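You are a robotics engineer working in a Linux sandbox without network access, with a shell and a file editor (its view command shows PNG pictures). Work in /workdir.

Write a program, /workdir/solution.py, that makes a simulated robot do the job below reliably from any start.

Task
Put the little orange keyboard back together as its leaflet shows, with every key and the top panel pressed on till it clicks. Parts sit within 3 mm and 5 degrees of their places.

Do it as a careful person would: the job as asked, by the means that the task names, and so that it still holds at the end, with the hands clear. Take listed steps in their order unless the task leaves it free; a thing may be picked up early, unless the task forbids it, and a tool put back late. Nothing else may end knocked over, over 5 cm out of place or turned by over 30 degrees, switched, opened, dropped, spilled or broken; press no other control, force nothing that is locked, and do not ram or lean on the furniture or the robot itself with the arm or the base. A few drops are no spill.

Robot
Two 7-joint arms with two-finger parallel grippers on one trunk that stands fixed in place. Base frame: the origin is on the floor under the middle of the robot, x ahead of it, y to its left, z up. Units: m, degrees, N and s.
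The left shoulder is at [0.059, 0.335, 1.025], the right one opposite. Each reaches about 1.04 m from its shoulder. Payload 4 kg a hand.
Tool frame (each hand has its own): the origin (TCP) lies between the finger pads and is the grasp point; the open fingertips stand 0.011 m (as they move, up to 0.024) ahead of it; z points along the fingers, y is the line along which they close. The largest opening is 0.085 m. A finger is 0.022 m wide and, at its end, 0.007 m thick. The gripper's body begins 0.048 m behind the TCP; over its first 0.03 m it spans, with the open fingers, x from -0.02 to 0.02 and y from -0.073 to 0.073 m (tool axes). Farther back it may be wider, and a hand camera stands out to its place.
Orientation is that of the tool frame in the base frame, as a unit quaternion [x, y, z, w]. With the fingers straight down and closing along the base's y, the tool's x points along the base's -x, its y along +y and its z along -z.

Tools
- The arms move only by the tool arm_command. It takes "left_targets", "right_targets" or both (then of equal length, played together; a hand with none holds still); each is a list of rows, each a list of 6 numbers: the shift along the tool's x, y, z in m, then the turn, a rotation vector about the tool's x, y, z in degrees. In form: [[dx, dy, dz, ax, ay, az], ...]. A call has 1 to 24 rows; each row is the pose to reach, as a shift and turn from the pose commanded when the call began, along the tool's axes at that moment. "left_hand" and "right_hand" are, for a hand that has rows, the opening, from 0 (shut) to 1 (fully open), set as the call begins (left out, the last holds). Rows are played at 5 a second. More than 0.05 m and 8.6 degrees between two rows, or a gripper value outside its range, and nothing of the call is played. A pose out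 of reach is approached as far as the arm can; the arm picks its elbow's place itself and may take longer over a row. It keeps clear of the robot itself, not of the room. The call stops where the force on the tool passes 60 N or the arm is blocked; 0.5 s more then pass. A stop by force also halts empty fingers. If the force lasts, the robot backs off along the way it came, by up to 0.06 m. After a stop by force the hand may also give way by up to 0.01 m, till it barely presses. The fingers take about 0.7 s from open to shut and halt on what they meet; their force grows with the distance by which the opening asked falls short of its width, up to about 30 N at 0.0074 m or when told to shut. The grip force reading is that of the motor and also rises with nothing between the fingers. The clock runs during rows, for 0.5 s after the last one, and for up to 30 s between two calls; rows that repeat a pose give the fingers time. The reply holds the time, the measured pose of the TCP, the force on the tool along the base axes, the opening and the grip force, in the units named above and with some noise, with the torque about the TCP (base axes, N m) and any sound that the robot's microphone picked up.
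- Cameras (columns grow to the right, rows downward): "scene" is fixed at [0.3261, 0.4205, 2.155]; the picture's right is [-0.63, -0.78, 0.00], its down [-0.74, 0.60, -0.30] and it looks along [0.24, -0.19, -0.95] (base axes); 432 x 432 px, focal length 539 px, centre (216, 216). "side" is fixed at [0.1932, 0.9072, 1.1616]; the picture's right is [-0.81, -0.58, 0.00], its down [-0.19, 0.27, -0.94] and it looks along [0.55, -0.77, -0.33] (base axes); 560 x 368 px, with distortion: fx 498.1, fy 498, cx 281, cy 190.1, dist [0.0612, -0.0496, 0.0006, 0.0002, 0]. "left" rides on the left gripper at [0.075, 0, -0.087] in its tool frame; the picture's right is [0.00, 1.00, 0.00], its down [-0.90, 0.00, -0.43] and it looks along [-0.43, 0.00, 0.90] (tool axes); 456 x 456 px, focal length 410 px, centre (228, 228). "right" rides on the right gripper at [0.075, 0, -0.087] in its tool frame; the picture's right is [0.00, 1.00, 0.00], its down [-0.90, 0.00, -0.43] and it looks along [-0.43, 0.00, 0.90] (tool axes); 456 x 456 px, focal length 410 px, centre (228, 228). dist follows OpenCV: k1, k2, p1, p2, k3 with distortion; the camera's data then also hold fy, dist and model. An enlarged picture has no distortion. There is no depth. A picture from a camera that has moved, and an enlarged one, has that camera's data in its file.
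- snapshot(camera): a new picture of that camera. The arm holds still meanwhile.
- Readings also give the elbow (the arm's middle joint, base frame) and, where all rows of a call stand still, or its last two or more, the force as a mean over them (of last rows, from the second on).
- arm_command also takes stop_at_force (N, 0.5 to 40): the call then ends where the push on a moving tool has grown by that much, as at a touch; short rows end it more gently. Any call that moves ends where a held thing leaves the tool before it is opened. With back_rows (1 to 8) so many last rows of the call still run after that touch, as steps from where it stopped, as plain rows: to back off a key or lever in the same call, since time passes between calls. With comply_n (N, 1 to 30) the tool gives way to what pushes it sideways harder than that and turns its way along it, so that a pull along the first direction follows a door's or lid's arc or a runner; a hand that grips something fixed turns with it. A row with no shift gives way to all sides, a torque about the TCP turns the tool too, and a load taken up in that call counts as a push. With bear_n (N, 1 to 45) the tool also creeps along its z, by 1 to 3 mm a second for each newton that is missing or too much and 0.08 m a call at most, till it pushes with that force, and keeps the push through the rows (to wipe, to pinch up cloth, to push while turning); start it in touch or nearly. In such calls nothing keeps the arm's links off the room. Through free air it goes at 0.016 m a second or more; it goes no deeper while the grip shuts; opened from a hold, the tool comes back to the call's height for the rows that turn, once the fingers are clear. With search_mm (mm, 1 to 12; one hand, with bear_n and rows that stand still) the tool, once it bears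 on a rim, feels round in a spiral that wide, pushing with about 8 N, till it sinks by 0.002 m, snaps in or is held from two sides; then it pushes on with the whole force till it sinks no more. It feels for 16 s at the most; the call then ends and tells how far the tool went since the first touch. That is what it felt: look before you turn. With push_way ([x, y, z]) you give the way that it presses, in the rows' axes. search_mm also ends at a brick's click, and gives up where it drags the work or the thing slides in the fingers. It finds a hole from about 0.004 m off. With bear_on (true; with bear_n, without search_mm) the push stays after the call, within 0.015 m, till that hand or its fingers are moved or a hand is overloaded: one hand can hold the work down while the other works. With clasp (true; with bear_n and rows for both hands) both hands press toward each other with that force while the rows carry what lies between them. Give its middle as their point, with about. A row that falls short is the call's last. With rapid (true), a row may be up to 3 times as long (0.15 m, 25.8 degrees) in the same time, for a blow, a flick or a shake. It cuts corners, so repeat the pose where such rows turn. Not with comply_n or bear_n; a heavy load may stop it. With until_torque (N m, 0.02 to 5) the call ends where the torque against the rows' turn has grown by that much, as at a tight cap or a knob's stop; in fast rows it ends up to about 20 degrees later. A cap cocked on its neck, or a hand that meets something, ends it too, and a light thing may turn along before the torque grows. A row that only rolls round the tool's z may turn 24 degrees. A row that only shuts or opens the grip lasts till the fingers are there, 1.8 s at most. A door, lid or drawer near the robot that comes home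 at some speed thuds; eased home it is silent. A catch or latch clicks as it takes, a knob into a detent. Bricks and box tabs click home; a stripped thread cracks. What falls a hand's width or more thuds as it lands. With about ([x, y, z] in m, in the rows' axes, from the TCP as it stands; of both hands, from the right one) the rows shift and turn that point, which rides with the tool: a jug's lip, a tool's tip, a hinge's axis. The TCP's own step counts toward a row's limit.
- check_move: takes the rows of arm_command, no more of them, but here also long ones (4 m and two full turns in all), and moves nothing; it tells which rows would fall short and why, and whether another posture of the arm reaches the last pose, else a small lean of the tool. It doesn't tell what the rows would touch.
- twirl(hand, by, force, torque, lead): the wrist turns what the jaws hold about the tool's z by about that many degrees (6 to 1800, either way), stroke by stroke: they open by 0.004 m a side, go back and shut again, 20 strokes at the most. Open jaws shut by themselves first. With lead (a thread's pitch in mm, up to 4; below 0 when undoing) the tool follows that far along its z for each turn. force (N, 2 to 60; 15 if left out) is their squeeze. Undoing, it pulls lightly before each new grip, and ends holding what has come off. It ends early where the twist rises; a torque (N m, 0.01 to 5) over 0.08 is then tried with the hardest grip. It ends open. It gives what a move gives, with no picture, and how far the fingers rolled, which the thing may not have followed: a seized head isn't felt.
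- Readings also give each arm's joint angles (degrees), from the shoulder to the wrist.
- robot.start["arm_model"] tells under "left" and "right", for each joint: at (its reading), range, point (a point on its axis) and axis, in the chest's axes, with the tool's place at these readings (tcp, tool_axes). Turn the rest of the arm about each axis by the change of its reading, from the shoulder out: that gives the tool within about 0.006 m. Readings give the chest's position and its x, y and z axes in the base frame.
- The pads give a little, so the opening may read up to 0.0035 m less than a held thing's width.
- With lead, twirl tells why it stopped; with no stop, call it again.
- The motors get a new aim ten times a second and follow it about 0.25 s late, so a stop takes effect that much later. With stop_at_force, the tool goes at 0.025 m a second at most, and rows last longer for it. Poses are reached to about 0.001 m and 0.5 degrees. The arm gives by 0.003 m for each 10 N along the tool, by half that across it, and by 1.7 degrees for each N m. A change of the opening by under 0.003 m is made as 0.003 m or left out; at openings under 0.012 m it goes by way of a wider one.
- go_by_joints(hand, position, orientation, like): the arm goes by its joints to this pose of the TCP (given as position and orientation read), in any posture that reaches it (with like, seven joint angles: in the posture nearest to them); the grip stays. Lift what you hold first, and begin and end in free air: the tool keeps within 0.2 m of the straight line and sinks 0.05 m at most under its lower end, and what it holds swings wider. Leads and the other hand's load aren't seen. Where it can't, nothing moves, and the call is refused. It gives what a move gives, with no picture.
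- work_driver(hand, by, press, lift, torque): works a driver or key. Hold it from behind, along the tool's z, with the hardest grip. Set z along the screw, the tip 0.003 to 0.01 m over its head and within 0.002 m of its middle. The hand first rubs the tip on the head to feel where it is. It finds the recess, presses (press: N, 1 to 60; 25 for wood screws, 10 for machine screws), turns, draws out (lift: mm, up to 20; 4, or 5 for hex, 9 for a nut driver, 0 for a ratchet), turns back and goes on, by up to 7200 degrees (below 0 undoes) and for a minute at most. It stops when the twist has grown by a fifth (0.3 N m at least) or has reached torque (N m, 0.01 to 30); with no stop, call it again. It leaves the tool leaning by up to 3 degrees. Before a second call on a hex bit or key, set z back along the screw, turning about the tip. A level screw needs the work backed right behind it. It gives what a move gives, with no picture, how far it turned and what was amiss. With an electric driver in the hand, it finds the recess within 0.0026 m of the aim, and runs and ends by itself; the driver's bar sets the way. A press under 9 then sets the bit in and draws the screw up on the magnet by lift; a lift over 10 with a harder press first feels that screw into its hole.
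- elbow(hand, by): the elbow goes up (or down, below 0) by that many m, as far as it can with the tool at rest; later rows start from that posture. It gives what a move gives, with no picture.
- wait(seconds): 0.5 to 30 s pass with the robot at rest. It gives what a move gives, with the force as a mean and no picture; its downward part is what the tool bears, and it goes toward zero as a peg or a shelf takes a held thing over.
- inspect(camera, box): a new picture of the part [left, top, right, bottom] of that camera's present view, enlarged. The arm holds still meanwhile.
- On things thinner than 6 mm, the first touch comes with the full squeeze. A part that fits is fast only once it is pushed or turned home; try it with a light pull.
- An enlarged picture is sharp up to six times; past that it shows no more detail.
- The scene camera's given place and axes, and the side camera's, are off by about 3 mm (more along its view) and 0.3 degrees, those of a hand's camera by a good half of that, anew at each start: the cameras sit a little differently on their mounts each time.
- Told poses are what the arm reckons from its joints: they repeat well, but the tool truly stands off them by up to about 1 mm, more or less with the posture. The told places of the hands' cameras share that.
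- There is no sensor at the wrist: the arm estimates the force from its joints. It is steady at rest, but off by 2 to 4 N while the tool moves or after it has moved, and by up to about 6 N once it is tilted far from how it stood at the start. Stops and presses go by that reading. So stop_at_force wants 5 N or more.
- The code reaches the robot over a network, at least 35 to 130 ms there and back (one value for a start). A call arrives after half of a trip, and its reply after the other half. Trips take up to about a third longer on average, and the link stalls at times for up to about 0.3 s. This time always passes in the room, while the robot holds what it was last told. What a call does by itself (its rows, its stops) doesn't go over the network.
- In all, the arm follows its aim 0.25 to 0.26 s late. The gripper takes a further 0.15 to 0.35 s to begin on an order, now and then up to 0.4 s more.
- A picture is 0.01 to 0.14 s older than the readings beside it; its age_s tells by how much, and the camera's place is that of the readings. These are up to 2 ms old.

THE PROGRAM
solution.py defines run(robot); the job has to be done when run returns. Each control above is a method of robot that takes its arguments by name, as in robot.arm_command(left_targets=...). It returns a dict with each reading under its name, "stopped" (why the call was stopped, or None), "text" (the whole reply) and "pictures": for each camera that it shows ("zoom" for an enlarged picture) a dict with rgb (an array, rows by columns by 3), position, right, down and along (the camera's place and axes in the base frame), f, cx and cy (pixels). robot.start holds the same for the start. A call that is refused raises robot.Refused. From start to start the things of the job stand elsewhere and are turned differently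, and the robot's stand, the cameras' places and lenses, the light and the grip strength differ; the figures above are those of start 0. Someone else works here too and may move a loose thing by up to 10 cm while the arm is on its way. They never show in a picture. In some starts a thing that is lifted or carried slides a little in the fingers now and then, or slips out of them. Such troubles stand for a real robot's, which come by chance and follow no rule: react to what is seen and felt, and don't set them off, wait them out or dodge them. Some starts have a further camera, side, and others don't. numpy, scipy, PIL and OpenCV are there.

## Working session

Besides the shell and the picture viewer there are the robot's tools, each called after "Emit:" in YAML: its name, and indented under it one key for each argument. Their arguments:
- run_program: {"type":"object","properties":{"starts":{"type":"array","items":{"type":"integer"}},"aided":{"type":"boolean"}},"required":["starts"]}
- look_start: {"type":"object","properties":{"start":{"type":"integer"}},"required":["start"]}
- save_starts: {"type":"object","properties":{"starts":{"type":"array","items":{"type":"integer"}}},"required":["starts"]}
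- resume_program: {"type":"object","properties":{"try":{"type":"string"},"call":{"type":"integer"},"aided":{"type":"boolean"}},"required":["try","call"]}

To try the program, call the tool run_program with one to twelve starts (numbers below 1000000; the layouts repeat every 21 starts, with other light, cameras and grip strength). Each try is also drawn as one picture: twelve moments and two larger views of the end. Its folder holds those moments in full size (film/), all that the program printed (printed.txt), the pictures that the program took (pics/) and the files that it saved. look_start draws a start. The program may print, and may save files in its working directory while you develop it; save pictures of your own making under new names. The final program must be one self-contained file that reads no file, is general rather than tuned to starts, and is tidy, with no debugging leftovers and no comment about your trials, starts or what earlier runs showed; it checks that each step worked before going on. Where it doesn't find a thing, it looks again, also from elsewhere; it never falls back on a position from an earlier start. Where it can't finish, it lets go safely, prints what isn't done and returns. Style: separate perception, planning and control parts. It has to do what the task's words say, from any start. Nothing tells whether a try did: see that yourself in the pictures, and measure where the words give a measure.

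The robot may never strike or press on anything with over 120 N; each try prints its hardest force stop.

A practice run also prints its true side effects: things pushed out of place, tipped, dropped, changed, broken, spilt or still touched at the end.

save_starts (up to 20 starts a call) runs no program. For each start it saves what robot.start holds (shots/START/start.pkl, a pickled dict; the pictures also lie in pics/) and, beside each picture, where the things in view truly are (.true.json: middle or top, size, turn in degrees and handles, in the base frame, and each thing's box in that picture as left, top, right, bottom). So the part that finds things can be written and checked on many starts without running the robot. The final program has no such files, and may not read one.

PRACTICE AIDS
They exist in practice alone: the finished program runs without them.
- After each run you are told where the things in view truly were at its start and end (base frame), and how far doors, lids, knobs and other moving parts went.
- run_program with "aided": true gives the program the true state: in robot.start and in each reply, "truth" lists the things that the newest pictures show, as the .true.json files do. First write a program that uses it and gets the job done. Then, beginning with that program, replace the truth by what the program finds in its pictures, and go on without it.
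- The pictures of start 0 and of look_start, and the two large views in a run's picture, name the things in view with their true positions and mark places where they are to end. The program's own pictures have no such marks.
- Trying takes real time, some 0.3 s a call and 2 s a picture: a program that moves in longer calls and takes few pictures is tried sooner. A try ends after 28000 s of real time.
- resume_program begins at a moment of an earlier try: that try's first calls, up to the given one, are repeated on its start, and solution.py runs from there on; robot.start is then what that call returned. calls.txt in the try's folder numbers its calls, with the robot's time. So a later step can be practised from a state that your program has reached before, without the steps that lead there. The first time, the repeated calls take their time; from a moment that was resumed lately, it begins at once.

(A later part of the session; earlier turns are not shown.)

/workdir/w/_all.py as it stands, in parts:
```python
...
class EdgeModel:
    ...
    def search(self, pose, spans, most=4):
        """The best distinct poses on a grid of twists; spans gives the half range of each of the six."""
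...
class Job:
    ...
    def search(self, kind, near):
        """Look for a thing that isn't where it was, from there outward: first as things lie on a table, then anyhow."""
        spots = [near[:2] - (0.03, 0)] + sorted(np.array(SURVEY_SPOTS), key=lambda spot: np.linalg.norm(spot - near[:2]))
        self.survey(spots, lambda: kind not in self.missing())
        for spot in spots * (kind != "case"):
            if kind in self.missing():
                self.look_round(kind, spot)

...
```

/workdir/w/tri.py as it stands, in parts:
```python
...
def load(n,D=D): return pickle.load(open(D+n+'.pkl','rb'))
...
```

```bash
cd /workdir && cat src/10_shapes.py src/20_fit.py
```

```text
# ======================================================================================
# The shapes of the things, in mm. Own axes: x to the keyboard's back, y to its left, z up,
# with the origin under the middle.
# ======================================================================================

def rectangle(x0, x1, y0, y1, z):
    return [(x0, y0, z), (x1, y0, z), (x1, y1, z), (x0, y1, z)]


def block(x0, x1, y0, y1, z0, z1):
    return rectangle(x0, x1, y0, y1, z0) + rectangle(x0, x1, y0, y1, z1)


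def circle(x, y, z, radius, corners=8):
    angles = np.arange(corners) * 2 * np.pi / corners
    reach = radius * (1 + 1 / np.cos(np.pi / corners)) / 2
    return [(x + reach * np.cos(a), y + reach * np.sin(a), z) for a in angles]


def loop(points):
    return list(zip(points, points[1:] + points[:1]))


class Shape:
    """Convex solids, which hide what is behind them, and the edges that show in a picture.

    patches are the outlines of what shows from above in the thing's own colour.
    all_round is the same thing with the edges that it takes to know it in any attitude.
    """

    def __init__(self, kind, solids, edges, colour, patches, spacing):
        self.kind, self.colour, self.all_round = kind, colour, self
        self.patches = [np.array(patch, float) * MM for patch in patches]
        self.solids = [np.array(solid, float) * MM for solid in solids]
        self.faces = [np.unique(ConvexHull(solid).equations.round(7), axis=0) for solid in self.solids]
        points, tangents, numbers = [], [], []
        for number, (start, end) in enumerate(np.array(edges, float).reshape(-1, 2, 3)):
            length = np.linalg.norm(end - start)
            count = max(1, int(round(length / spacing)), min(4, int(length / 2.5)))
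            margin = min(1.2 / length, 0.25)
            for share in margin + (np.arange(count) + 0.5) / count * (1 - 2 * margin):
                points.append((start + share * (end - start)) * MM)
                tangents.append((end - start) / length)
                numbers.append(number)
        self.points, self.tangents, self.numbers = np.array(points), np.array(tangents), np.array(numbers)

    @property
    def is_key(self):
        return self.colour in ("white", "black")

    @property
    def low(self):
        return np.vstack(self.solids).min(0)

    @property
    def high(self):
        return np.vstack(self.solids).max(0)

    def corners(self, pose):
        return apply(pose, block(*np.stack([self.low, self.high], axis=1).ravel()))

    def lowest(self, pose):
        """The height of the shape's lowest point at a pose."""
        return apply(pose, np.vstack([*self.solids, np.zeros(3)]))[:, 2].min()

    def outside(self, points):
        """About how far each point lies outside of the shape; below zero within it."""
        return np.min([(points @ faces[:, :3].T + faces[:, 3]).max(1) for faces in self.faces], axis=0)

    def attitude(self, roll=0):
        """The pose that lays the shape's length along x, with its middle at the origin, and rolls it."""
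        return turn("x", roll) @ turn("z", 90 * (self.high[1] > self.high[0])) @ shift(*-(self.low + self.high) / 2)

    def moved(self, pose):
        shape = copy.copy(self)
        shape.solids = [apply(pose, solid) for solid in self.solids]
        shape.patches = [apply(pose, patch) for patch in self.patches]
        shape.faces = [faces @ inverse(pose) for faces in self.faces]
        shape.points, shape.tangents = apply(pose, self.points), self.tangents @ pose[:3, :3].T
        return shape

    def joined(self, part):
        shape = copy.copy(self)
        shape.solids, shape.faces = self.solids + part.solids, self.faces + part.faces
        shape.points, shape.tangents = np.vstack([self.points, part.points]), np.vstack([self.tangents, part.tangents])
        shape.numbers, shape.all_round = np.r_[self.numbers, part.numbers + self.numbers.max() + 1], shape
        return shape


KEY_PITCH = 23.6
WHITE_Y = [(3.5 - n) * KEY_PITCH for n in range(8)]
BLACK_Y = [(3.0 - n) * KEY_PITCH for n in (0, 1, 3, 4, 5)]
BED_Z = 20.0        # the keys sit on this level of the case
PEG_Z = 29.5        # the tops of their pegs
DECK_Z = 37.0       # the top panel sits on this level


def white_key(kind, left_notch, right_notch):
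    half, narrow, shoulder = 11.1, 5.2, -25.0
    left, right = (narrow if left_notch else half), (-narrow if right_notch else -half)
    plan = [(-70, -half)] + [(shoulder, -half), (shoulder, right)] * right_notch + [(70, right), (70, left)]
    plan += [(shoulder, left), (shoulder, half)] * left_notch + [(-70, half)]
    top, base = ([(x, y, z) for x, y in plan] for z in (16, 0))
    solids = [block(-70, shoulder, -half, half, 0, 16), block(-70, 70, right, left, 0, 16)]
    shape = Shape(kind, solids, loop(top), "white", [top], spacing=2.0)
    holes = [edge for x in (-48, 59) for edge in loop(rectangle(x - 3.3, x + 3.3, -2.3, 2.3, 0))]
    shape.all_round = Shape(kind, solids, loop(top) + loop(base) + [*zip(top, base)] + holes, "white", [top], 3.0)
    return shape


def black_key():
    top, waist = rectangle(-40.9, 25, -3.95, 3.95, 26.2), rectangle(-46.3, 25, -5.35, 5.35, 15.8)
    body, tail = block(-46.3, 46.3, -5.35, 5.35, 0.7, 15.8), rectangle(25, 46.3, -5.35, 5.35, 15.8)
    edges = loop(top) + loop(tail)[:3] + loop(body[:4]) + loop(waist)[:1] + loop(waist)[2:]
    shape = Shape("black key", [body, top + waist], edges, "black", [body[4:]], spacing=2.5)
    edges += [*zip(body[:4], body[4:]), *zip(top, waist)]
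    shape.all_round = Shape("black key", [body, top + waist], edges, "black", [body[4:]], spacing=3.0)
    return shape


def contact_board():
    """Its x runs along it; it is the same from both ends."""
    domes = [circle(x, 0, 6.6, 4.55) + circle(x, 0, 10.5, 3.1) for x in np.arange(-6, 7) * 13.73]
    plate, strip = block(-92.3, 92.3, -16, 16, 0, 1.5), block(-90.2, 90.2, -6.5, 6.5, 0, 6.6)
    edges = loop(plate[4:]) + loop(strip[4:])
    for side in (-1, 1):
        edges += loop(circle(70.2 * side, 11.3 * side, 1.5, 2.6))
    for dome in domes:
        edges += loop(dome[8:])
    return Shape("board", [plate, strip] + domes, edges, "grey", [strip[4:]], spacing=4.0)


def top_panel():
    buttons = [block(-3.9, 15.9, y - 10.7, y + 10.7, 16.5, 18) for y in (-23.2, -51.2, -79.2)]
    body = block(-27.8, 27.8, -110, 110, 1.3, 16.5)
    edges = loop(body[4:]) + loop(body[:4])
    for button in buttons:
        edges += loop(button[4:])
    return Shape("panel", [body] + buttons, edges, "orange", [body[4:]], spacing=4.0)


def keyboard_case():
    inner, outer, kink = 96.5, 110.0, 35.0
    solids = [block(-92.5, 92.5, -outer, outer, 0, 9), block(56.5, 92.5, -inner, inner, 0, DECK_Z),
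              block(29.5, 56.5, -inner, inner, 0, BED_Z), block(-82.5, -19, -inner, inner, 0, BED_Z),
              block(-92.5, -87.5, -inner, inner, 0, BED_Z)]
    across = [(92.5, DECK_Z), (56.5, DECK_Z), (56.5, BED_Z), (29.5, BED_Z), (29.5, 9), (-19, BED_Z),
              (-72, BED_Z), (-80.5, BED_Z), (-92.5, BED_Z), (-92.5, 0)]
    edges = [((x, -inner, z), (x, inner, z)) for x, z in across]
    profile = [(-92.5, 23), (kink, DECK_Z), (92.5, DECK_Z)]
    for side in (-1, 1):
        walls = (side * inner, side * outer)
        solids.append([(x, y, z) for x, z in profile + [(92.5, 0), (-92.5, 0)] for y in walls])
        for y in walls:
            line = [(x, y, z) for x, z in profile]
            edges += zip(line, line[1:])
        edges += [((x0, walls[0], BED_Z), (x1, walls[0], BED_Z)) for x0, x1 in ((-82.5, -19), (29.5, 56.5))]
        post = circle(74.5, side * 80, DECK_Z, 4) + circle(74.5, side * 80, 47, 2.65)
        solids.append(post)
        edges += loop(post[:8]) + loop(post[8:])
    pegs = [(-63.5, y) for y in WHITE_Y] + [(-26.5, y) for y in BLACK_Y] + [(43.5, y) for y in WHITE_Y + BLACK_Y]
    for x, y in pegs:
        tip = rectangle(x - 2, x + 2, y - 0.8, y + 0.8, PEG_Z)
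        solids.append(block(x - 3, x + 3, y - 2, y + 2, BED_Z, 26.5) + tip)
        edges += loop(tip) + loop(rectangle(x - 3, x + 3, y - 2, y + 2, 26.5))
    frame = [rectangle(56.5, 92.5, -outer, outer, 32), rectangle(-92.5, -87, -outer, outer, 32)]
    frame += [rectangle(-92.5, 92.5, side * inner, side * outer, 32) for side in (-1, 1)]
    return Shape("case", solids, edges, "orange", frame, spacing=5.0)


SHAPES = {shape.kind: shape for shape in (
    keyboard_case(), top_panel(), white_key("C key", False, True), white_key("D key", True, True),
    white_key("E key", True, False), white_key("end key", False, False), contact_board(), black_key())}
WHITE_KEYS = ("C key", "D key", "E key", "end key")


def white_places(*numbers):
    return [flat(-15.5 * MM, WHITE_Y[n] * MM, BED_Z * MM, 0) for n in numbers]


# The steps of the leaflet: a kind of part, and its places in the case.
LEAFLET = [
    ("board", [flat(5.2 * MM, 0, 9 * MM, 90)]),
    ("black key", [flat(8 * MM, y * MM, BED_Z * MM, 0) for y in BLACK_Y]),
    ("C key", white_places(0, 3)),
    ("D key", white_places(1, 4, 5)),
    ("E key", white_places(2, 6)),
    ("end key", white_places(7)),
    ("panel", [flat(64.5 * MM, 0, DECK_Z * MM, 0)]),
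]

PAD_HALF = 0.011        # half a finger's width
PAD_THICK = 0.007
WIDEST = 0.085
WRIST_BACK = 0.3095     # from the TCP back to the wrist
CAMERA_MOUNT = shift(0.075, 0, -0.087) @ turn("y", -25.42) @ turn("z", 90)


def fingertip(opening):
    """How far the fingertips stand ahead of the TCP; they swing on links."""
    return np.sqrt(0.057 ** 2 - ((opening - 0.011) / 2) ** 2) - 0.0328


def finger_solids(opening):
    """The fingers and their links in the tool frame, as the corners of convex solids."""
    tip, inner = fingertip(opening), opening / 2
    one = [block(-PAD_HALF, PAD_HALF, inner, inner + PAD_THICK, tip - 0.038, tip),
           block(-0.008, 0.008, inner + 0.006, inner + 0.014, tip - 0.045, tip - 0.0065),
           rectangle(-0.014, 0.014, inner + 0.002, inner + 0.042, tip - 0.042)
           + rectangle(-0.02, 0.02, 0.008, 0.07, -0.06)]
    return [np.array(solid) * (1, side, 1) for solid in one for side in (-1, 1)]


def finger_pads(opening):
    """The edges of the two pads that a hand's camera sees, in the tool frame."""
    tip, inner, half = fingertip(opening) / MM, opening / MM / 2, 10.9
    solids, edges = [], []
    for side in (-1, 1):
        face, seam, back = side * (inner + 0.05), side * (inner + 1.55), side * (inner + 6.67)
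        solids.append(block(-9, 9, face + side, back - side, tip - 30, tip - 6))
        edges += [((x, y, tip - 6), (x, y, tip - 33)) for x, y in ((half, seam), (half, back), (-half, face))]
        edges += [((half, seam, z), (half, back, z)) for z in (tip - 3.4, tip - 37.45)]
        edges.append(((8, face, tip), (-8, face, tip)))
    return Shape("pads", solids, edges, "grey", [], spacing=2.0)

# ======================================================================================
# Perception
# ======================================================================================

class View:
    """A picture of a hand camera, with the camera's pose and the pixels that the fingers hide."""

    def __init__(self, picture, tool, mount, opening):
        self.tool, self.pose, self.opening = tool, tool @ mount, opening
        self.rgb = picture["rgb"].astype(np.float32)
        self.f = float(picture["f"])
        self.centre = np.array([picture["cx"], picture["cy"]]) - 0.5
        if picture.get("dist") is not None:
            lens = np.array([[self.f, 0, self.centre[0]], [0, picture["fy"], self.centre[1]], [0, 0, 1]])
            square = lens.copy()
            square[1, 1] = self.f
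            self.rgb = cv2.undistort(self.rgb, lens, np.array(picture["dist"], float), None, square)
        self.smooth = cv2.GaussianBlur(self.rgb, (0, 0), 0.6)
        hidden = np.zeros(self.rgb.shape[:2], np.uint8)
        for solid in finger_solids(opening):
            pixels = self.project(apply(tool, solid))
            cv2.fillConvexPoly(hidden, cv2.convexHull(pixels.round().astype(np.int32)), 1)
        margin = 2 * int(self.f * 0.01) + 1
        self.free = 1 - cv2.dilate(hidden, cv2.getStructuringElement(cv2.MORPH_ELLIPSE, (margin, margin)))

    def project(self, points):
        local = apply(inverse(self.pose), points)
        return self.centre + self.f * local[..., :2] / np.maximum(local[..., 2:], 1e-3)

    def on_level(self, pixels, z):
        """Where the rays through these pixels meet a level plane."""
        slopes = (np.asarray(pixels, float) - self.centre) / self.f
        rays = np.concatenate([slopes, np.ones_like(slopes[..., :1])], axis=-1) @ self.pose[:3, :3].T
        return self.pose[:3, 3] + rays * (z - self.pose[2, 3]) / np.minimum(rays[..., 2:], -1e-3)

    def shows(self, pixels, border=3):
        height, width = self.free.shape
        x, y = np.moveaxis(np.round(pixels).astype(int), -1, 0)
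        inside = (x >= border) & (y >= border) & (x < width - border) & (y < height - border)
        return inside & (self.free[y.clip(0, height - 1), x.clip(0, width - 1)] > 0)


def sample(image, pixels):
    pixels = pixels.astype(np.float32)
    return cv2.remap(image, pixels[..., 0], pixels[..., 1], cv2.INTER_LINEAR, borderMode=cv2.BORDER_REPLICATE)


def hidden_by(points, eye, bodies):
    """Which of the points lie behind one of the bodies, given as (shape, pose), seen from the eye."""
    hidden = np.zeros(len(points), bool)
    for shape, pose in bodies:
        ends, start = apply(inverse(pose), points), apply(inverse(pose), eye)
        for faces in shape.faces:
            at_eye = faces[:, :3] @ start + faces[:, 3] + 0.1 * MM
            at_end = ends @ faces[:, :3].T + faces[:, 3] + 0.1 * MM
            share = at_eye / np.where(at_eye == at_end, 1e-12, at_eye - at_end)
            enters = np.where((at_eye > 0) & (at_end <= 0), share, 0).max(1)
            leaves = np.where((at_eye <= 0) & (at_end > 0), share, 1).min(1)
            hidden |= (enters < leaves) & ~((at_eye > 0) & (at_end > 0)).any(1)
    return hidden


class Edges:
    """Points on the edges of a shape, as far as a view shows them; others are bodies that may hide them."""

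    STEP = 0.5      # pixels between the samples across an edge

    def __init__(self, view, shape, pose, others=()):
        self.view = view
        keep = view.shows(view.project(apply(pose, shape.points)))
        self.share_in_view = keep.mean()
        keep[keep] = ~hidden_by(apply(pose, shape.points[keep]), view.pose[:3, 3], [(shape, pose), *others])
        self.points, self.tangents = shape.points[keep], shape.tangents[keep]
        self.counts = np.bincount(shape.numbers[keep])[shape.numbers[keep]]     # of the points on each one's edge

    def lay(self, pose):
        """The points' pixels, and the directions along and across their edges there."""
        pixels = self.view.project(apply(pose, self.points))
        along = self.view.project(apply(pose, self.points + 1e-4 * self.tangents)) - pixels
        along /= np.linalg.norm(along, axis=1, keepdims=True) + 1e-12
        return pixels, along, np.stack([-along[:, 1], along[:, 0]], axis=1)

    def slopes(self, pose):
        """By how many pixels a twist of the shape moves each point across its edge."""
        across, to_camera = self.lay(pose)[2], inverse(self.view.pose) @ pose
        local = apply(to_camera, self.points)
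        slope = np.column_stack([across, -(across * local[:, :2]).sum(1) / local[:, 2]]) * self.view.f / local[:, 2:]
        slope = slope @ to_camera[:3, :3]
        return np.hstack([slope, np.cross(self.points, slope)])

    def contrast(self, pose, offsets):
        """The colour change per pixel, relative to the brightness, on a line across each point."""
        pixels, along, across = self.lay(pose)
        offsets = np.r_[offsets[0] - self.STEP, offsets, offsets[-1] + self.STEP]
        line = pixels[:, None] + offsets[None, :, None] * across[:, None]
        colours = sum(sample(self.view.smooth, line + side * along[:, None]) for side in (-1.5, 0, 1.5)) / 3
        change = np.linalg.norm(colours[:, 2:] - colours[:, :-2], axis=2) / (2 * self.STEP)
        return change / (cv2.GaussianBlur(colours[:, 1:-1].mean(2), (49, 1), 8) + 60)


class EdgeModel:
    """The edges of a shape in one view or in several."""

    def __init__(self, views, shape, pose, others):
        every = [Edges(view, shape, pose, others) for view in views]
        self.share_in_view = max(edges.share_in_view for edges in every)
        self.counts = np.concatenate([edges.counts for edges in every])
        self.shown = [edges for edges in every if len(edges.points)]

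    def slopes(self, pose):
        return np.vstack([edges.slopes(pose) for edges in self.shown])

    def contrast(self, pose, reach):
        offsets = np.arange(-reach, reach + Edges.STEP / 2, Edges.STEP)
        return np.vstack([edges.contrast(pose, offsets) for edges in self.shown]), offsets

    def search(self, pose, spans, most=4):
        """The best distinct poses on a grid of twists; spans gives the half range of each of the six."""
        slopes = self.slopes(pose)
        effect = np.sqrt((slopes ** 2).max(0)) * spans
        cell = 1.5
        while np.prod(2 * np.ceil(effect / cell) + 1) > 30000:
            cell *= 1.15
        counts = np.ceil(effect / cell)
        steps = [np.linspace(-span, span, 2 * int(count) + 1) for span, count in zip(spans, counts)]
        grid = np.stack(np.meshgrid(*steps, indexing="ij"), axis=-1).reshape(-1, 6)
        reach = int(min(effect.sum(), 80)) + 2
        contrast, _ = self.contrast(pose, reach)
        strength = cv2.GaussianBlur((contrast / (contrast + 0.08)).astype(np.float32), (0, 1), cell)
        weights = self.counts ** -0.3
        scores = np.zeros(len(grid))
        for row, slope, weight in zip(strength, slopes, weights):
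            scores += weight * row.take(((grid @ slope + reach) / Edges.STEP + 0.5).astype(int), mode="clip")
        poses, enough = [], 0.8 * scores.max()
        while len(poses) < most and scores.max() >= enough:
            best = grid[scores.argmax()]
            poses.append(pose @ twist(best))
            moments = slopes.T @ (slopes * weights[:, None]) / weights.sum()
            scores[(((grid - best) @ moments) * (grid - best)).sum(1) < (1.5 * cell) ** 2] = -1
        return poses

    def measure(self, pose, reach):
        """How far from each point the picture's edge lies, and how clear it is."""
        contrast, offsets = self.contrast(pose, reach + 1)
        middle = contrast[:, 1:-1]
        peaks = (middle >= contrast[:, :-2]) & (middle > contrast[:, 2:])
        best = (peaks * np.sqrt(middle) * np.exp(-0.5 * (offsets[1:-1] / reach) ** 2)).argmax(1)
        rows = np.arange(len(best))
        before, top, after = (contrast[rows, best + n] for n in range(3))
        fine = 0.5 * (after - before) / np.maximum(2 * top - before - after, 1e-6)
        clear = peaks[rows, best] * np.clip((top - 0.02) / 0.06, 0, 1)
        return offsets[best + 1] + Edges.STEP * fine.clip(-1, 1), clear


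class Thing:
    """A shape at a pose.

    support is the share of its visible edges that the pictures bore out, and evidence the weight of
    those edges less that of the others.
    """

    def __init__(self, shape, pose, support=0.0, share_in_view=0.0, evidence=0.0):
        self.shape, self.kind, self.pose = shape, shape.kind, pose
        self.support, self.share_in_view, self.evidence = support, share_in_view, evidence

    def covers(self, point):
        local = apply(inverse(self.pose), point)[:2]
        return bool(np.all((local > self.shape.low[:2]) & (local < self.shape.high[:2])))


def bodies(things):
    return [(thing.shape, thing.pose) for thing in things]


def clearance(points, things):
    """How far the points stay from the things, up to 2 cm; below zero if they reach into one."""
    least = 0.02
    for thing in things:
        local = apply(inverse(thing.pose), points)
        near = local[np.all((local > thing.shape.low - 0.02) & (local < thing.shape.high + 0.02), axis=1)]
        least = thing.shape.outside(near).min(initial=least)
    return least


def per_axis(x, y, z, roll, pitch, yaw):
    """Six tolerances, given in mm and degrees, as a twist."""
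    return np.r_[np.array([x, y, z]) * MM, np.radians([roll, pitch, yaw])]


def refine(views, shape, pose, guess, spread, others):
    """Draw a shape's edges onto those of the pictures, starting from a pose, held lightly to the guess."""
    model = EdgeModel(views, shape, pose, others)
    if len(model.counts) < 12:
        return Thing(shape, pose)
    stiffness = np.diag(1 / spread ** 2)
    per_mm = MM * views[0].f / np.linalg.norm(pose[:3, 3] - views[0].pose[:3, 3])
    widest, narrowest = max(3.0, 1.3 * per_mm), max(1.2, 0.5 * per_mm)
    for reach in np.geomspace(widest, narrowest, 6).tolist() + [narrowest]:
        (offsets, clear), slopes = model.measure(pose, reach), model.slopes(pose)
        weights = clear / (1 + (offsets / (0.4 * reach)) ** 2) / 1.2 ** 2
        normal = slopes.T @ (slopes * weights[:, None]) + stiffness
        pull = slopes.T @ (weights * offsets) - stiffness @ untwist(inverse(guess) @ pose)
        pose = pose @ twist(np.linalg.solve(normal, pull))
    offsets, clear = model.measure(pose, 1.25 * narrowest)
    weights = model.counts ** -0.6
    support = np.average(np.minimum(2 * clear, 1) * (np.abs(offsets) < narrowest), weights=weights)
    return Thing(shape, pose, support, model.share_in_view, (2 * support - 1) * weights.sum())


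def fit_pose(views, shape, guess, spread, spans=None, others=(), axes=np.eye(4)):
    """Fit the edges of a shape to some views, and give the thing that was seen.

    spread tells how far the pose is likely to be from the guess and spans how far to search,
    both along the axes, which are given in the thing's own; others are bodies that may hide it.
    """
    about_axes, guess = shape.moved(inverse(axes)), guess @ axes
    starts = [guess]
    if spans is not None:
        model = EdgeModel(views, about_axes, guess, others)
        starts = model.search(guess, spans) if len(model.counts) >= 12 else starts
    fits = [refine(views, about_axes, start, guess, spread, others) for start in starts]
    best = fits[np.argmax([fit.support - 0.01 * rank for rank, fit in enumerate(fits)])]
    return Thing(shape, best.pose @ inverse(axes), best.support, best.share_in_view, best.evidence)


def told_mount(picture, tool):
    """Where a camera sits on its hand, by the robot's own account."""
    camera = shift(*picture["position"])
    camera[:3, :3] = Rotation.from_matrix(np.transpose([picture["right"], picture["down"], picture["along"]])).as_matrix()
    return inverse(tool) @ camera


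def true_mount(picture, tool, opening):
    """Where a camera sits on its hand, judged by where the open finger pads show in a picture; or None."""
    view = View(picture, tool, told_mount(picture, tool), opening)
    view.free[:] = 1
    pads = fit_pose([view], finger_pads(opening), tool, per_axis(5, 5, 5, 0.02, 0.02, 0.02), per_axis(7, 6, 10, 0, 0, 0))
    return inverse(pads.pose) @ view.pose if pads.support > 0.8 else None
```

```bash
cd /workdir && cat src/30_detect.py; cat w/t5.py w/dev.py w/lg.sh w/ed.py; ls runs | tail -40; nproc
```

```text
def colour_masks(view, table_z):
    """The pixels of each colour of thing, and of the bare table, judged against the table's own colour."""
    rows, columns = np.indices(view.free.shape)
    ground = view.on_level(np.stack([columns, rows], axis=-1), table_z)
    rgb = cv2.GaussianBlur(view.rgb, (0, 0), 0.9) + 4
    greenish = (view.free > 0) & (rgb[..., 1] > np.maximum(rgb[..., 0], rgb[..., 2]) * 0.97)
    near = np.linalg.norm(ground[..., :2] - WORK_MIDDLE, axis=-1) < 0.6
    mat = np.median(rgb[greenish & near] if (greenish & near).sum() > 500 else rgb.reshape(-1, 3), axis=0)
    level = np.log(rgb / mat)
    red, blue, light = level[..., 0] - level[..., 1], level[..., 2] - level[..., 1], level.mean(2)
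    bare = ((red < 0.07) & (blue > -0.15) & (np.abs(light + 0.2) < 0.65) & (view.free > 0)).astype(np.float32)
    light -= cv2.GaussianBlur(light * bare, (0, 0), 18) / (cv2.GaussianBlur(bare, (0, 0), 18) + 0.02)
    orange = (red > 0.45) & (blue < -0.1)
    white = (light > 0.33) & ~orange
    green = (red + blue < -0.22) & (red < -0.1) & (light > -0.9)
    black = ((light < -0.6) | (red > 0.09)) & ~orange & ~green & (light < 0.55)
    return {"orange": orange, "white": white, "black": black, "grey": white | black,
            "bare": ~(orange | white | green | black)}


class Plan:
    """A view laid out flat on a level, as a map whose rows run along x and columns along y."""

    CELL = 2 * MM

    def __init__(self, view, z, fineness=1):
        middle = view.on_level(view.centre, z)[:2]
        corners = view.on_level(view.centre * [[0, 0], [0, 2], [2, 0], [2, 2]], z)[:, :2]
        corners = corners.clip(middle - 0.45, middle + 0.45)
        self.origin = corners.min(0)
        cells = np.moveaxis(np.indices((np.ptp(corners, axis=0) / self.CELL).astype(int) * fineness), 0, -1)
        cells = (cells + 0.5) / fineness - 0.5
        self.pixels = view.project(np.dstack([self.origin + cells * self.CELL, np.full(cells.shape[:2], z)]))
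        self.seen = view.shows(self.pixels)

    def lay_out(self, mask):
        return sample(mask.astype(np.float32), self.pixels) * self.seen

    def fill(self, outline):
        mask = np.zeros(self.seen.shape, np.uint8)
        corners = (np.asarray(outline)[:, :2] - self.origin)[:, ::-1] / self.CELL
        return cv2.fillPoly(mask, [(corners * 16).round().astype(np.int32)], 1, shift=4) > 0


@functools.lru_cache(maxsize=None)
def stencil(shape, yaw):
    """Weights that add up to 1 on the shape's colour patches and take off for that colour around them."""
    radius = int(max(np.linalg.norm(patch[:, :2], axis=1).max() for patch in shape.patches) / Plan.CELL) + 5
    fine = np.zeros((4 * (2 * radius + 1),) * 2, np.uint8)
    for patch in shape.patches:
        corners = apply(turn("z", yaw), patch)[:, 1::-1] / Plan.CELL * 4 + len(fine) / 2 - 0.5
        cv2.fillPoly(fine, [corners.round().astype(np.int32)], 1)
    rim = cv2.dilate(fine, cv2.getStructuringElement(cv2.MORPH_ELLIPSE, (29, 29))) - fine
    weights = fine / fine.sum() - 0.7 * rim / rim.sum()
    return 16 * cv2.resize(weights.astype(np.float32), None, fx=0.25, fy=0.25, interpolation=cv2.INTER_AREA)


def proposals(view, mask, shape, table_z, most=30):
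    """Poses on the table at which the mask looks like the shape from above, the best first."""
    plan = Plan(view, table_z + shape.patches[0][0, 2])
    laid = plan.lay_out(mask)
    if laid.sum() < 50:
        return
    yaws = np.arange(-90, 90, 4)
    scores = np.array([cv2.filter2D(laid, -1, stencil(shape, yaw), borderType=cv2.BORDER_CONSTANT) for yaw in yaws])
    best, best_yaw = scores.max(0), yaws[scores.argmax(0)]
    for _ in range(most):
        cell = np.unravel_index(best.argmax(), best.shape)
        if best[cell] < 0.36:
            return
        pose = flat(*(plan.origin + np.array(cell) * plan.CELL), table_z, best_yaw[cell])
        best[plan.fill(apply(pose, rectangle(-0.04, 0.04, -0.011, 0.011, 0)))] = 0
        yield pose


ON_TABLE = per_axis(10, 10, 1, 0.25, 0.25, 5)


def brightness_step(view, shape, pose):
    """The share of a white key's outline at which the picture is clearly brighter inside than outside."""
    pixels, _, outward = Edges(view, shape, pose).lay(pose)
    if len(pixels) == 0:
        return 0.0
    inside, outside = (sample(view.smooth, pixels[None] + side * outward).mean(2) + 20 for side in (-1.5, 1.5))
    return np.mean(np.minimum(np.log(inside / outside) / 0.3, 1))


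def identify(view, shapes, guess, spans):
    """The thing of one of these shapes, lying either way round near the guess, that fits the view best."""
    things = []
    for shape in shapes:
        for about in (0, 180)[:1 if shape.kind in ("board", "end key") else 2]:
            thing = fit_pose([view], shape, guess @ turn("z", about), ON_TABLE, spans)
            if shape.colour == "white":
                thing.support = (thing.support + 2 * brightness_step(view, shape, thing.pose)) / 3
            things.append(thing)
    return max(things, key=lambda thing: thing.support)


def silhouette(view, shape, pose, margin=2):
    mask = np.zeros(view.free.shape, np.uint8)
    cv2.fillConvexPoly(mask, cv2.convexHull(view.project(shape.corners(pose)).round().astype(np.int32)), 1)
    return cv2.dilate(mask, np.ones((2 * margin + 1,) * 2, np.uint8)) > 0


def colour_share(view, mask, shape, pose):
    """How much of the shape's colour patches, as far as they are in view, the mask covers."""
    patches = np.zeros(view.free.shape, np.uint8)
    for patch in shape.patches:
        cv2.fillPoly(patches, [view.project(apply(pose, patch)).round().astype(np.int32)], 1)
    return (patches & view.free & mask).sum() / max((patches & view.free).sum(), 1)


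def free_sides(view, bare, shape, pose, margin):
    """How many of the shape's four sides show bare table beside them."""
    low, high = shape.low - margin, shape.high + margin
    count = 0
    for start, end in loop(rectangle(low[0], high[0], low[1], high[1], 0)):
        line = np.linspace(start, end, 14)[2:-2]
        pixels = view.project(apply(pose, [line, line + (0, 0, shape.high[2])]))
        count += (view.shows(pixels, 1) & (sample(bare.astype(np.float32), pixels) > 0.5)).any(0).mean() > 0.45
    return count


def detect(view, table_z, families, known=()):
    """The things that lie on the table in this view, apart from the known ones.

    families are lists of shapes that look alike.
    """
    masks = colour_masks(view, table_z)
    explained = np.zeros(view.free.shape, bool)
    for thing in known:
        explained |= silhouette(view, thing.shape, thing.pose)
    found = []
    for shapes in families:
        mask = masks[shapes[0].colour]
        spans = per_axis(24 if shapes[0].colour == "orange" else 14, 8, 0, 0, 0, 4)
        for guess in proposals(view, mask & ~explained, shapes[0], table_z):
            if (any(thing.covers(guess[:3, 3]) for thing in [*known, *found])
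                    or free_sides(view, masks["bare"], shapes[0], guess, 9 * MM) < 2):
                continue
            thing = identify(view, shapes, guess, spans)
            sides = free_sides(view, masks["bare"], thing.shape, thing.pose, 5 * MM)
            if (thing.support * thing.share_in_view > {4: 0.68, 3: 0.82, 2: 0.9}.get(sides, 1)
                    and colour_share(view, mask & ~explained, thing.shape, thing.pose) > 0.55):
                found.append(thing)
                explained |= silhouette(view, thing.shape, thing.pose)
    return found
from dev import *
NM={'keyboard case':'case','contact board':'board','black key':'black key','white key':'end key','top panel':'panel'}
def bench_of(s):
    T=json.load(open(f'/workdir/shots/{s}/pics/000_scene.true.json'))['things']
    b=Bench(); b.table_z=0.74
    for x in T:
        k=NM[x['name']]; b.things.append(Thing(SHAPES[k],flat(*x['centre'][:2],0.74,x['yaw']+(180 if k=='board' else 90))))
    b.ground.open[40:]=True
    return b
def near(b,kind): return [h for h in SHOULDERS if any(abs(t.pose[1,3]-SHOULDERS[h][1])<0.42 for t in b.all_of(kind))]
def reach(b,kind,pl,hands,out):
    good=lambda c,sp=0.005: any(can_place(h,g,c@pl@w,kind,sp) for h in hands for g in grips(kind) for w in ways_round(kind))
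    if not good(b.case.pose,0):
        d=plan_drag(b,b.case,good,0.008); out+=['CASE',kind,d and (np.array(d[2])[:,:2]*1000).round().tolist()]
        if d: b.case.pose=shift(*sum(d[2]))@b.case.pose
if __name__=='__main__':
  for s in range(20):
    b=bench_of(s); t0=time.time(); out=[s,len(b.things),'case',b.case.pose[:2,3],round(yaw_of(b.case.pose))]
    th=[t for t in b.things if t.kind=='board'][0]; reach(b,'board',LEAFLET[0][1][0],near(b,'board'),out); p=plan_pick(b,th,LEAFLET[0][1][0])
    out+=['board',th.pose[:2,3],p and (p.hand,p.grip.skew,float(p.grip.axes[0,3]),round(float(p.room*1000),1))]
    b.replace(th); R=[]
    for t in b.things:
        if 'key' in t.kind:
            ps=[plan_pick(b,t,pl) for pl in (LEAFLET[1][1][::4] if t.kind=='black key' else white_places(0,7))]
            R.append(min(p.room if p else -1 for p in ps)*1000)
    out+=['keys',np.sort(R)[:3]]
    b.things=[t for t in b.things if 'key' not in t.kind]; pl=LEAFLET[-1][1][0]
    reach(b,'panel',pl,near(b,'panel'),out)
    th=[t for t in b.things if t.kind=='panel'][0]
    d=plan_drag(b,th,lambda P:lies_handy(b,th,P,pl),0.02); out+=['panel',plan_pick(b,th,pl) is not None,d and (d[0],(np.array(d[2])[:,:2]*1000).round().tolist())]
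    print(*out,'%.1fs'%(time.time()-t0))
import sys,pickle,glob,json,time,os
_src=''.join(open(f).read() for f in sorted(glob.glob('/workdir/src/[0-8]*.py')))
exec(compile(_src,'/workdir/w/_all.py','exec')); open('/workdir/w/_all.py','w').write(_src)
np.set_printoptions(precision=2,suppress=True,linewidth=170)
sys.path.insert(0,'/workdir/w')
from mont import mont
def lp(f): return pickle.load(open(f,'rb'))
def mmdeg(T):
    t=untwist(T); return np.r_[t[:3]*1000,np.degrees(t[3:])]
def draw(view,items,s=2,others=()):
    im=cv2.resize(view.rgb[...,::-1].astype(np.uint8),None,fx=s,fy=s,interpolation=cv2.INTER_CUBIC)
    for shape,pose in items:
        m=EdgeModel([view],shape,pose,others)
        if len(m.counts)<2: continue
        off,clear=m.measure(pose,1.5)
        for p,o,c in zip(m.shown[0].lay(pose)[0],off,clear):
            cv2.circle(im,tuple(np.round(((p+.5)*s-.5)*8).astype(int)),9,(0,255,0) if c>.3 and abs(o)<1.2 else (0,0,255),-1,cv2.LINE_AA,3)
    cs,_=cv2.findContours(cv2.resize(view.free,None,fx=s,fy=s,interpolation=0),cv2.RETR_LIST,cv2.CHAIN_APPROX_NONE); cv2.drawContours(im,cs,-1,(255,120,0),1)
    return im
def lv(f,mount=None):
    p=lp(f); p['rgb']=cv2.imdecode(p['rgb'],1); v=View(p,p['tcp'],p.get('mount',CAMERA_MOUNT@shift(z=p.get('ahead',0))) if mount is None else mount,p['opening']); v.n=f[-7:-4]; v.truth=p['truth']; v.tcp=p['tcp']; v.opening=p['opening']
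    if isinstance(v.truth,dict): v.truth=v.truth['things']
    return v
def rectify(v,pose,z,xr,yr,s=5,grid=10):
    X,Y=np.meshgrid(np.arange(xr[1],xr[0],-1/s),np.arange(yr[1],yr[0],-1/s),indexing='ij')
    P=apply(pose,np.dstack([X,Y,np.full_like(X,z)])/1000)
    px=v.project(P).astype(np.float32); im=cv2.remap(v.rgb,px[...,0],px[...,1],cv2.INTER_CUBIC).clip(0,255).astype(np.uint8)[...,::-1].copy()
    for x in range(int(np.ceil(xr[0]/grid))*grid,xr[1],grid):
        for y in range(int(np.ceil(yr[0]/grid))*grid,yr[1],grid):
            cv2.drawMarker(im,(int((yr[1]-y)*s),int((xr[1]-x)*s)),(255,255,0) if x and y else (0,0,255),0,5)
    return im
def optshape(mk,q,obs,iters=5,prior=1.0,spread=None,reach=2.5):
    q=np.array(q,float);n=len(q);q0=q.copy(); spread=ON_TABLE if spread is None else spread
    obs=[(v,P,P) for v,P in obs]
    for it in range(iters):
        sh=mk(q); D=[]
        for i in range(n):
            s2=mk(q+np.eye(n)[i]*0.002); s3=mk(q-np.eye(n)[i]*0.002)
            D.append((s2.points-sh.points)/0.002 if len(s2.points)==len(sh.points) else (sh.points-s3.points)/0.002)
        A=np.eye(n)*prior;b=prior*(q0-q);R=[];SU=[]
        for j,(v,P,P0) in enumerate(obs):
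            f=fit_pose(v,sh,flat(P[0,3],P[1,3],P0[2,3],yaw_of(P)),spread); P=f.pose; obs[j]=(v,P,P0); SU.append(f.support)
            m=EdgeModel(v,sh,P); o,c,S=m.measure(P,reach)
            idx=[np.argmin(np.linalg.norm(sh.points-p,axis=1)) for p in m.points]
            J=np.stack([(S[:,:3]*d[idx]).sum(1) for d in D],1); w=c/(1+(o/0.8)**2)
            N=S.T@(S*w[:,None])+np.diag(1/spread**2); K=S.T@(J*w[:,None]); Ni=np.linalg.inv(N)
            A+=J.T@(J*w[:,None])-K.T@Ni@K; b+=J.T@(w*o)-K.T@Ni@(S.T@(w*o)-untwist(inverse(flat(P[0,3],P[1,3],P0[2,3],yaw_of(P)))@P)/spread**2); R.append(np.sqrt(np.average(o**2,weights=c)))
        q=q+np.linalg.solve(A,b); print(q,'rms %.2f sup %.2f z %.1f'%(np.mean(R),np.mean(SU),np.mean([(P[2,3]-P0[2,3]) for v,P,P0 in obs])*1000))
    return q,[(v,P) for v,P,_ in obs]
def log(*a): print(*[('%.3f' % x if isinstance(x, (float, np.floating)) else x) for x in a])
def assembly(n):
    a=SHAPES['case']
    for k,p in [(k,p) for k,ps in LEAFLET for p in ps][:n]: a=a.joined(SHAPES[k].moved(p))
    return a

import functools,re
@functools.lru_cache(None)
def mounts(start):
    st=lp('/workdir/shots/%d/start.pkl'%start); out={}
    for h in ('left','right'):
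        T=shift(*st[h+'_position']); T[:3,:3]=Rotation.from_quat(st[h+'_orientation']).as_matrix()
        m=true_mount(st['pictures'][h],T,st[h+'_gripper_width']); out[h[0]]=m[0] if isinstance(m,tuple) else m
    return out
@functools.lru_cache(None)
def _tr(run):
    W=[l.replace('[',' ').replace(']',' ').split() for l in open('/workdir/runs/%s/trace.txt'%run)]
    return [w[1] for w in W],np.array([w[2:5] for w in W],float)
def lvc(run,n):
    f='/workdir/runs/%s/v%03d.pkl'%(run,n); p=lp(f)
    if 'mount' in p: return lv(f)
    H,P=_tr(run); h=H[np.abs(P-p['tcp'][:3,3]*1000).max(1).argmin()]
    v=lv(f,mounts(int(run.split('start')[1]))[h]); v.hand=h; return v
#!/bin/bash
# lg.sh run from to : log lines between view numbers
python3 - "$@" <<'PY'
import sys,re
run,a,b=sys.argv[1],int(sys.argv[2]),int(sys.argv[3]); full=len(sys.argv)>4; n=0
for l in open('/workdir/runs/%s/log.txt'%run):
    m=re.match(r'\s*(?:!! )?(again|between|gripped|held|case|at place|standing|survey|rough|slid) (\d+)',l) or re.match(r'(round) \[\d+, \d+, (\d+)',l)
    if m: n=int(m.group(2))
    if a<=n<=b and (full or not re.match(r'\s*(rel|case|held|press|rough|stray) ',l)): print(l.rstrip().replace('np.float64','').replace('array','')[:260])
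PY
def sub(f,a,b):
    f='/workdir/'+f; s=open(f).read(); assert s.count(a)==1,(f,a,s.count(a)); open(f,'w').write(s.replace(a,b))
def cut(f,a,b,new=''):
    "replace from a up to (not including) b"
    f='/workdir/'+f; s=open(f).read(); assert s.count(a)==1,(f,a,s.count(a)); i=s.index(a); j=len(s) if b is None else s.index(b,i+1); open(f,'w').write(s[:i]+new+s[j:])
019_start0
020_start0
021_start1
021_start2
021_start3
021_start4
022_start1
022_start11
022_start2
022_start4
022_start5
022_start8
023_start1
024_start5
025_start11
025_start14
025_start19
025_start2
025_start4
025_start5
026_start4
027_start10
027_start12
027_start19
027_start4
027_start6
027_start9
028_start1
028_start10
028_start12
028_start6
029_start13
029_start15
029_start19
030_start16
030_start17
030_start18
030_start3
030_start6
030_start7
2
```

```bash
cd /workdir && python3 - <<'E'
import glob,re,numpy as np,collections
for f in sorted(glob.glob('runs/02[7-9]*/trace.txt')+glob.glob('runs/030*/trace.txt')):
    R=collections.defaultdict(list)
    for l in open(f):
        h=l.split()[1]; q=np.array(re.search(r'J \[(.*?)\]',l).group(1).split(),float); e=np.array(re.search(r'E \[(.*?)\]',l).group(1).split(),float)
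        R[h].append((e[1],e[0],e[2],q,l))
    r=min(R['r'],key=lambda t:t[0]); l=max(R['l'],key=lambda t:t[0])
    print(f[5:-10],'R',r[4].strip()[:170]); print('           L',l[4].strip()[:170])
    print('      n>44:',sum(t[0]<-44 for t in R['r']),'maxJ',np.abs([t[3] for t in R['r']+R['l']]).max(0))
E
head -5 runs/030_start16/trace.txt; cat runs/030_start16/printed.txt | tail -30; ls runs/030_start16 | head -20
```

```text
027_start10 R 184.6 r [ 597 -311  889] yaw 21 w 84.8 J [-13  28  -5 122  74 -18 -48] E [ 25 -38 140] F [0 1 0] travel take persist
           L 322.7 l [740 472 775] yaw 4 w 33.5 J [-31  56 -26  95 -48 -13  70] E [ 36  51 126] F [ 2  0 -2] take persist
      n>44: 0 maxJ [ 77.  80.  70. 131. 136.  81. 150.]
027_start12 R 689.4 r [ 776 -189  768] yaw 82 w 67.3 J [-10  80  -2  38 -56  74 114] E [ 47 -41 110] F [-2 -4 -1] take persist
           L 0.0 l [541 318 993] yaw 179 w 85.1 J [-34  40 -65  82  36  81 148] E [ 28  49 135] F [0 0 0] __init__ __init__ _run_module_as_main
      n>44: 0 maxJ [ 76.  82.  65. 130. 151.  96. 148.]
027_start19 R 0.0 r [ 494 -225 1044] yaw 179 w 85.1 J [-24  32 -64  82  28  84 141] E [ 26 -43 139] F [0 0 0] __init__ __init__ _run_module_as_main
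           L 36.4 l [ 710  480 1077] yaw 0 w 85.1 J [-14  32   4  62 -11  62  20] E [ 28  39 138] F [-1  0  0] travel look_down survey
      n>44: 0 maxJ [ 40.  46.  64. 117.  88.  84. 148.]
027_start4 R 16.4 r [ 481 -370 1011] yaw 0 w 85.2 J [-5 17  1 92  0 70  6] E [ 18 -35 143] F [-1 -1  0] travel park persist
           L 80.4 l [848 358 767] yaw -59 w 32.9 J [-16  81  10  29 -59  70  98] E [ 46  45 109] F [-2  1  6] take persist
      n>44: 0 maxJ [ 76.  82.  69. 126. 153.  77. 149.]
027_start6 R 163.2 r [566 -81 816] yaw -135 w 59.9 J [ -9  47 -40 114 -60 -12 -86] E [ 36 -38 132] F [ 2  2 -2] take_toppled persist
           L 0.0 l [498 292 989] yaw 180 w 85.1 J [-38  42 -77  90  41  81 137] E [ 27  51 134] F [0 0 0] __init__ __init__ _run_module_as_main
      n>44: 0 maxJ [ 81.  82.  77. 132. 160.  86. 142.]
027_start9 R 217.5 r [ 675 -283  890] yaw 13 w 84.8 J [-11  34 -15 109  10  -2   4] E [ 29 -38 137] F [-1  0  0] travel take persist
           L 92.6 l [709 143 829] yaw -48 w 13.1 J [ -21   57  -40   93  164   -7 -111] E [ 39  46 126] F [ 0  0 -1] move_held carry set_on_pegs
      n>44: 0 maxJ [ 74.  83.  56. 121. 164.  82. 143.]
028_start1 R 0.0 r [ 492 -231  998] yaw -179 w 85.0 J [-26  35 -66  88  33  78 137] E [ 27 -44 137] F [0 0 0] __init__ __init__ _run_module_as_main
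           L 119.4 l [708 471 780] yaw 10 w 21.8 J [-17  50  -6 103  -6 -13  11] E [ 37  43 130] F [-2 -2  4] take persist _assemble
      n>44: 0 maxJ [ 70.  82.  66. 120. 164.  81. 151.]
028_start10 R 179.4 r [ 598 -311  889] yaw 21 w 84.8 J [-12  28  -4 121  74 -18 -48] E [ 25 -37 140] F [-1  1  0] travel take _drop
           L 75.2 l [860 323 890] yaw -58 w 85.3 J [-14  72   6  28 -52  73  86] E [ 45  43 116] F [ 1  1 -2] travel take persist
      n>44: 0 maxJ [ 74.  80.  68. 131.  80.  81. 150.]
028_start12 R 0.0 r [ 430 -164 1092] yaw 179 w 85.1 J [ -8  17 -44  82  12  85 144] E [ 18 -35 143] F [0 0 0] __init__ __init__ _run_module_as_main
           L 0.0 l [541 318 993] yaw 179 w 85.1 J [-34  40 -65  82  36  81 148] E [ 28  49 135] F [0 0 0] __init__ __init__ _run_module_as_main
      n>44: 0 maxJ [ 73.  79.  65. 120. 107.  98. 148.]
028_start6 R 15.9 r [ 481 -370 1011] yaw 0 w 85.1 J [-6 17  0 92  0 70  6] E [ 19 -35 143] F [1 0 0] travel park persist
           L 0.0 l [498 292 989] yaw 180 w 85.1 J [-38  42 -77  90  41  81 137] E [ 27  51 134] F [0 0 0] __init__ __init__ _run_module_as_main
      n>44: 0 maxJ [ 68.  82.  77. 132. 158.  86. 142.]
029_start13 R 364.3 r [ 631 -382  890] yaw 10 w 85.1 J [-12  30   2 116  76 -17 -57] E [ 27 -38 139] F [ 2 -1 -1] travel take persist
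           L 183.2 l [692 545 779] yaw -34 w 22.1 J [-23  59  23  80 -77  57 121] E [ 39  48 124] F [1 0 3] take persist
      n>44: 0 maxJ [ 81.  79.  67. 133. 137. 107. 146.]
029_start15 R 435.4 r [ 731 -389  780] yaw 20 w 22.4 J [-26  54 -18  95 -86  10 123] E [ 36 -48 127] F [-2 -3  0] take persist
           L 281.9 l [716 482 779] yaw -1 w 21.7 J [-32  54 -22  99  -6  -8  33] E [ 34  52 128] F [-3 -2  2] take persist
      n>44: 3 maxJ [ 80.  82.  83. 126. 156. 101. 156.]
029_start19 R 329.8 r [ 648 -367  780] yaw 18 w 22.0 J [-40  55 -38 113 -15 -14  59] E [ 32 -55 127] F [ 0 -1  2] take persist
           L 186.1 l [620 550 930] yaw 0 w 84.8 J [-60  45 -59  91  46  43 -10] E [ 20  59 132] F [ 1  1 -1] travel look_down look_round
      n>44: 11 maxJ [ 83.  83.  85. 134. 160. 101. 148.]
030_start16 R 495.7 r [ 616 -289  805] yaw -127 w 60.0 J [ -42   57  -52  104 -141  -19   30] E [ 31 -57 126] F [-1 -1  0] turn_key_over make_handy <genexpr>
           L 227.4 l [592 513 929] yaw 0 w 85.2 J [-58  37 -52  99  37  35  -8] E [ 19  55 136] F [1 1 1] travel look_down look_round
      n>44: 8 maxJ [ 67.  88.  77. 134. 166. 108. 160.]
030_start17 R 569.9 r [ 481 -370 1011] yaw 0 w 85.3 J [-26  20 -27  91   9  71  -3] E [ 18 -40 142] F [ 0 -1  0] travel park use
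           L 684.9 l [699 610 929] yaw 0 w 85.3 J [-53  55 -55  68  43  52   2] E [ 26  61 127] F [ 0 -1  1] travel look_down look_round
      n>44: 0 maxJ [ 77.  87.  90. 134. 168. 116. 156.]
030_start18 R 1119.9 r [ 725 -188  800] yaw 86 w 67.2 J [ -8  66  -8  55 -37  65 110] E [ 44 -39 119] F [ 0  0 -1] take persist
           L 233.2 l [556 502 780] yaw -21 w 21.9 J [-70  59 -48 116 -63  -3 132] E [ 18  67 125] F [ 1 -2  0] take persist
      n>44: 0 maxJ [ 74.  82.  79. 132. 138. 115. 165.]
030_start3 R 254.2 r [ 734 -325  779] yaw 21 w 22.0 J [-30  59 -37  96 -62  -8 104] E [ 37 -52 124] F [-2 -2  0] take persist
           L 174.9 l [736 483 780] yaw 2 w 21.6 J [-35  57 -29  95 -53 -11  79] E [ 34  53 126] F [1 0 4] take persist
      n>44: 4 maxJ [ 90.  83.  77. 132. 154.  99. 143.]
030_start6 R 422.2 r [ 650 -405  781] yaw 29 w 22.6 J [-21  49   3 106 -94  33 138] E [ 35 -45 130] F [ 0  1 -1] take persist
           L 994.3 l [648 440 777] yaw 0 w 33.3 J [ -47   60  -48  114  138   31 -104] E [ 30  60 124] F [ 2 -3  2] take persist
      n>44: 2 maxJ [ 88.  85.  86. 134. 168. 118. 176.]
030_start7 R 482.4 r [ 661 -431  928] yaw 0 w 84.8 J [-20  32 -11  92   1  31  11] E [ 27 -41 138] F [2 0 1] travel look_down look_round
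           L 708.5 l [665 414 889] yaw -5 w 84.8 J [-31  36 -24 109  19   0   3] E [ 27  46 137] F [0 0 1] travel take persist
      n>44: 0 maxJ [ 81.  80.  78. 133. 155. 118. 159.]
   0.0 l [ 487  240 1049] yaw 179 w 85.2 J [ -6  20 -26  84   9  78 160] E [ 20  35 142] F [0 0 0] __init__ __init__ _run_module_as_main
   0.0 r [ 514 -177 1012] yaw 179 w 85.2 J [ -8  31 -44  80  21  78 143] E [ 27 -36 139] F [0 0 0] __init__ __init__ _run_module_as_main
   8.7 l [ 481  370 1010] yaw 0 w 85.2 J [-5 18  1 92  0 70  6] E [ 19  35 143] F [2 0 3] travel park persist
   9.4 l [ 481  370 1011] yaw 0 w 85.2 J [-5 18  1 92 -1 71  6] E [ 19  35 143] F [3 0 2] travel park persist
  17.2 r [ 481 -370 1010] yaw 0 w 85.2 J [-6 18 -1 92  0 70  5] E [ 19 -35 143] F [1 0 1] travel park persist
14 TROUBLE the grip on the board failed
drops at [0, 2, 3, 6, 8, 14]
17    !! forced drop 0 board 0.360
20 TROUBLE forced drop
24    !! slid 24 board [-0.07  0.06  0.01  0.01  1.06  1.32] 0.926
39    !! forced drop 2 black key 0.210
42 TROUBLE forced drop
42    !! righting black key [651.02 487.71 786.46] [660.   460.   740.16] 0.000 0.000
61    !! forced drop 3 black key 0.440
64 TROUBLE forced drop
82    !! moving black key [ 720.   -293.45  745.51] 0.000 -90.000
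87    !! righting black key [ 612.29 -288.98  786.46] [ 720.   -300.    740.16] 0.000 -0.000
89       !! 495.700 the right upper arm leant on something, up to 56 N
89 TROUBLE the right arm was stopped on its way
89       !! 497.100 the right upper arm leant on something, up to 60 N
89       !! 505.200 the right upper arm leant on something, up to 15 N
Not finished: no black key is to be seen. Still to be put on: black key, C key, C key, D key, D key, D key, E key, E key, end key, panel.
calls.txt
film
film.png
log.txt
pics
printed.txt
solution.py
trace.txt
v001.pkl
v002.pkl
v003.pkl
v004.pkl
v005.pkl
v006.pkl
v007.pkl
v008.pkl
v009.pkl
v010.pkl
v011.pkl
v012.pkl
```

```bash
cd /workdir && ls shots | head -30; cat shots/16/pics/000_scene.true.json | python3 -c "
import json,sys
d=json.load(sys.stdin); print(d.keys())
for t in d['things']: print(t['name'],t.get('centre'),t.get('yaw'))"; python3 -c "
import sys; sys.path.insert(0,'w')
import cv2,numpy as np
ims=[cv2.imread('shots/%d/pics/000_scene.png'%s) for s in (0,3,7,12,16,17)]
ims=[cv2.resize(i,(432,432)) for i in ims]
cv2.imwrite('w/a.png',np.vstack([np.hstack(ims[:3]),np.hstack(ims[3:])]))"
```

```text
0
1
10
11
12
13
14
15
16
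17
18
19
2
3
4
5
6
7
8
9
dict_keys(['time_s', 'things'])
keyboard case [0.727, 0.09, 0.764] -86.0
contact board [0.932, 0.347, 0.745] -99.0
black key [0.83, 0.476, 0.753] -91.0
black key [0.631, 0.523, 0.753] -85.0
black key [0.721, -0.287, 0.753] -87.0
black key [0.592, -0.263, 0.753] -92.0
black key [0.581, -0.389, 0.753] -105.0
white key [0.653, -0.128, 0.748] -95.0
white key [0.714, 0.241, 0.748] -90.0
white key [0.708, 0.359, 0.748] -91.0
white key [0.609, 0.4, 0.748] -90.0
white key [0.652, -0.068, 0.748] -88.0
white key [0.713, -0.222, 0.748] -85.0
white key [0.711, -0.172, 0.748] -90.0
white key [0.664, 0.299, 0.748] -94.0
top panel [0.844, -0.162, 0.749] -92.0
```

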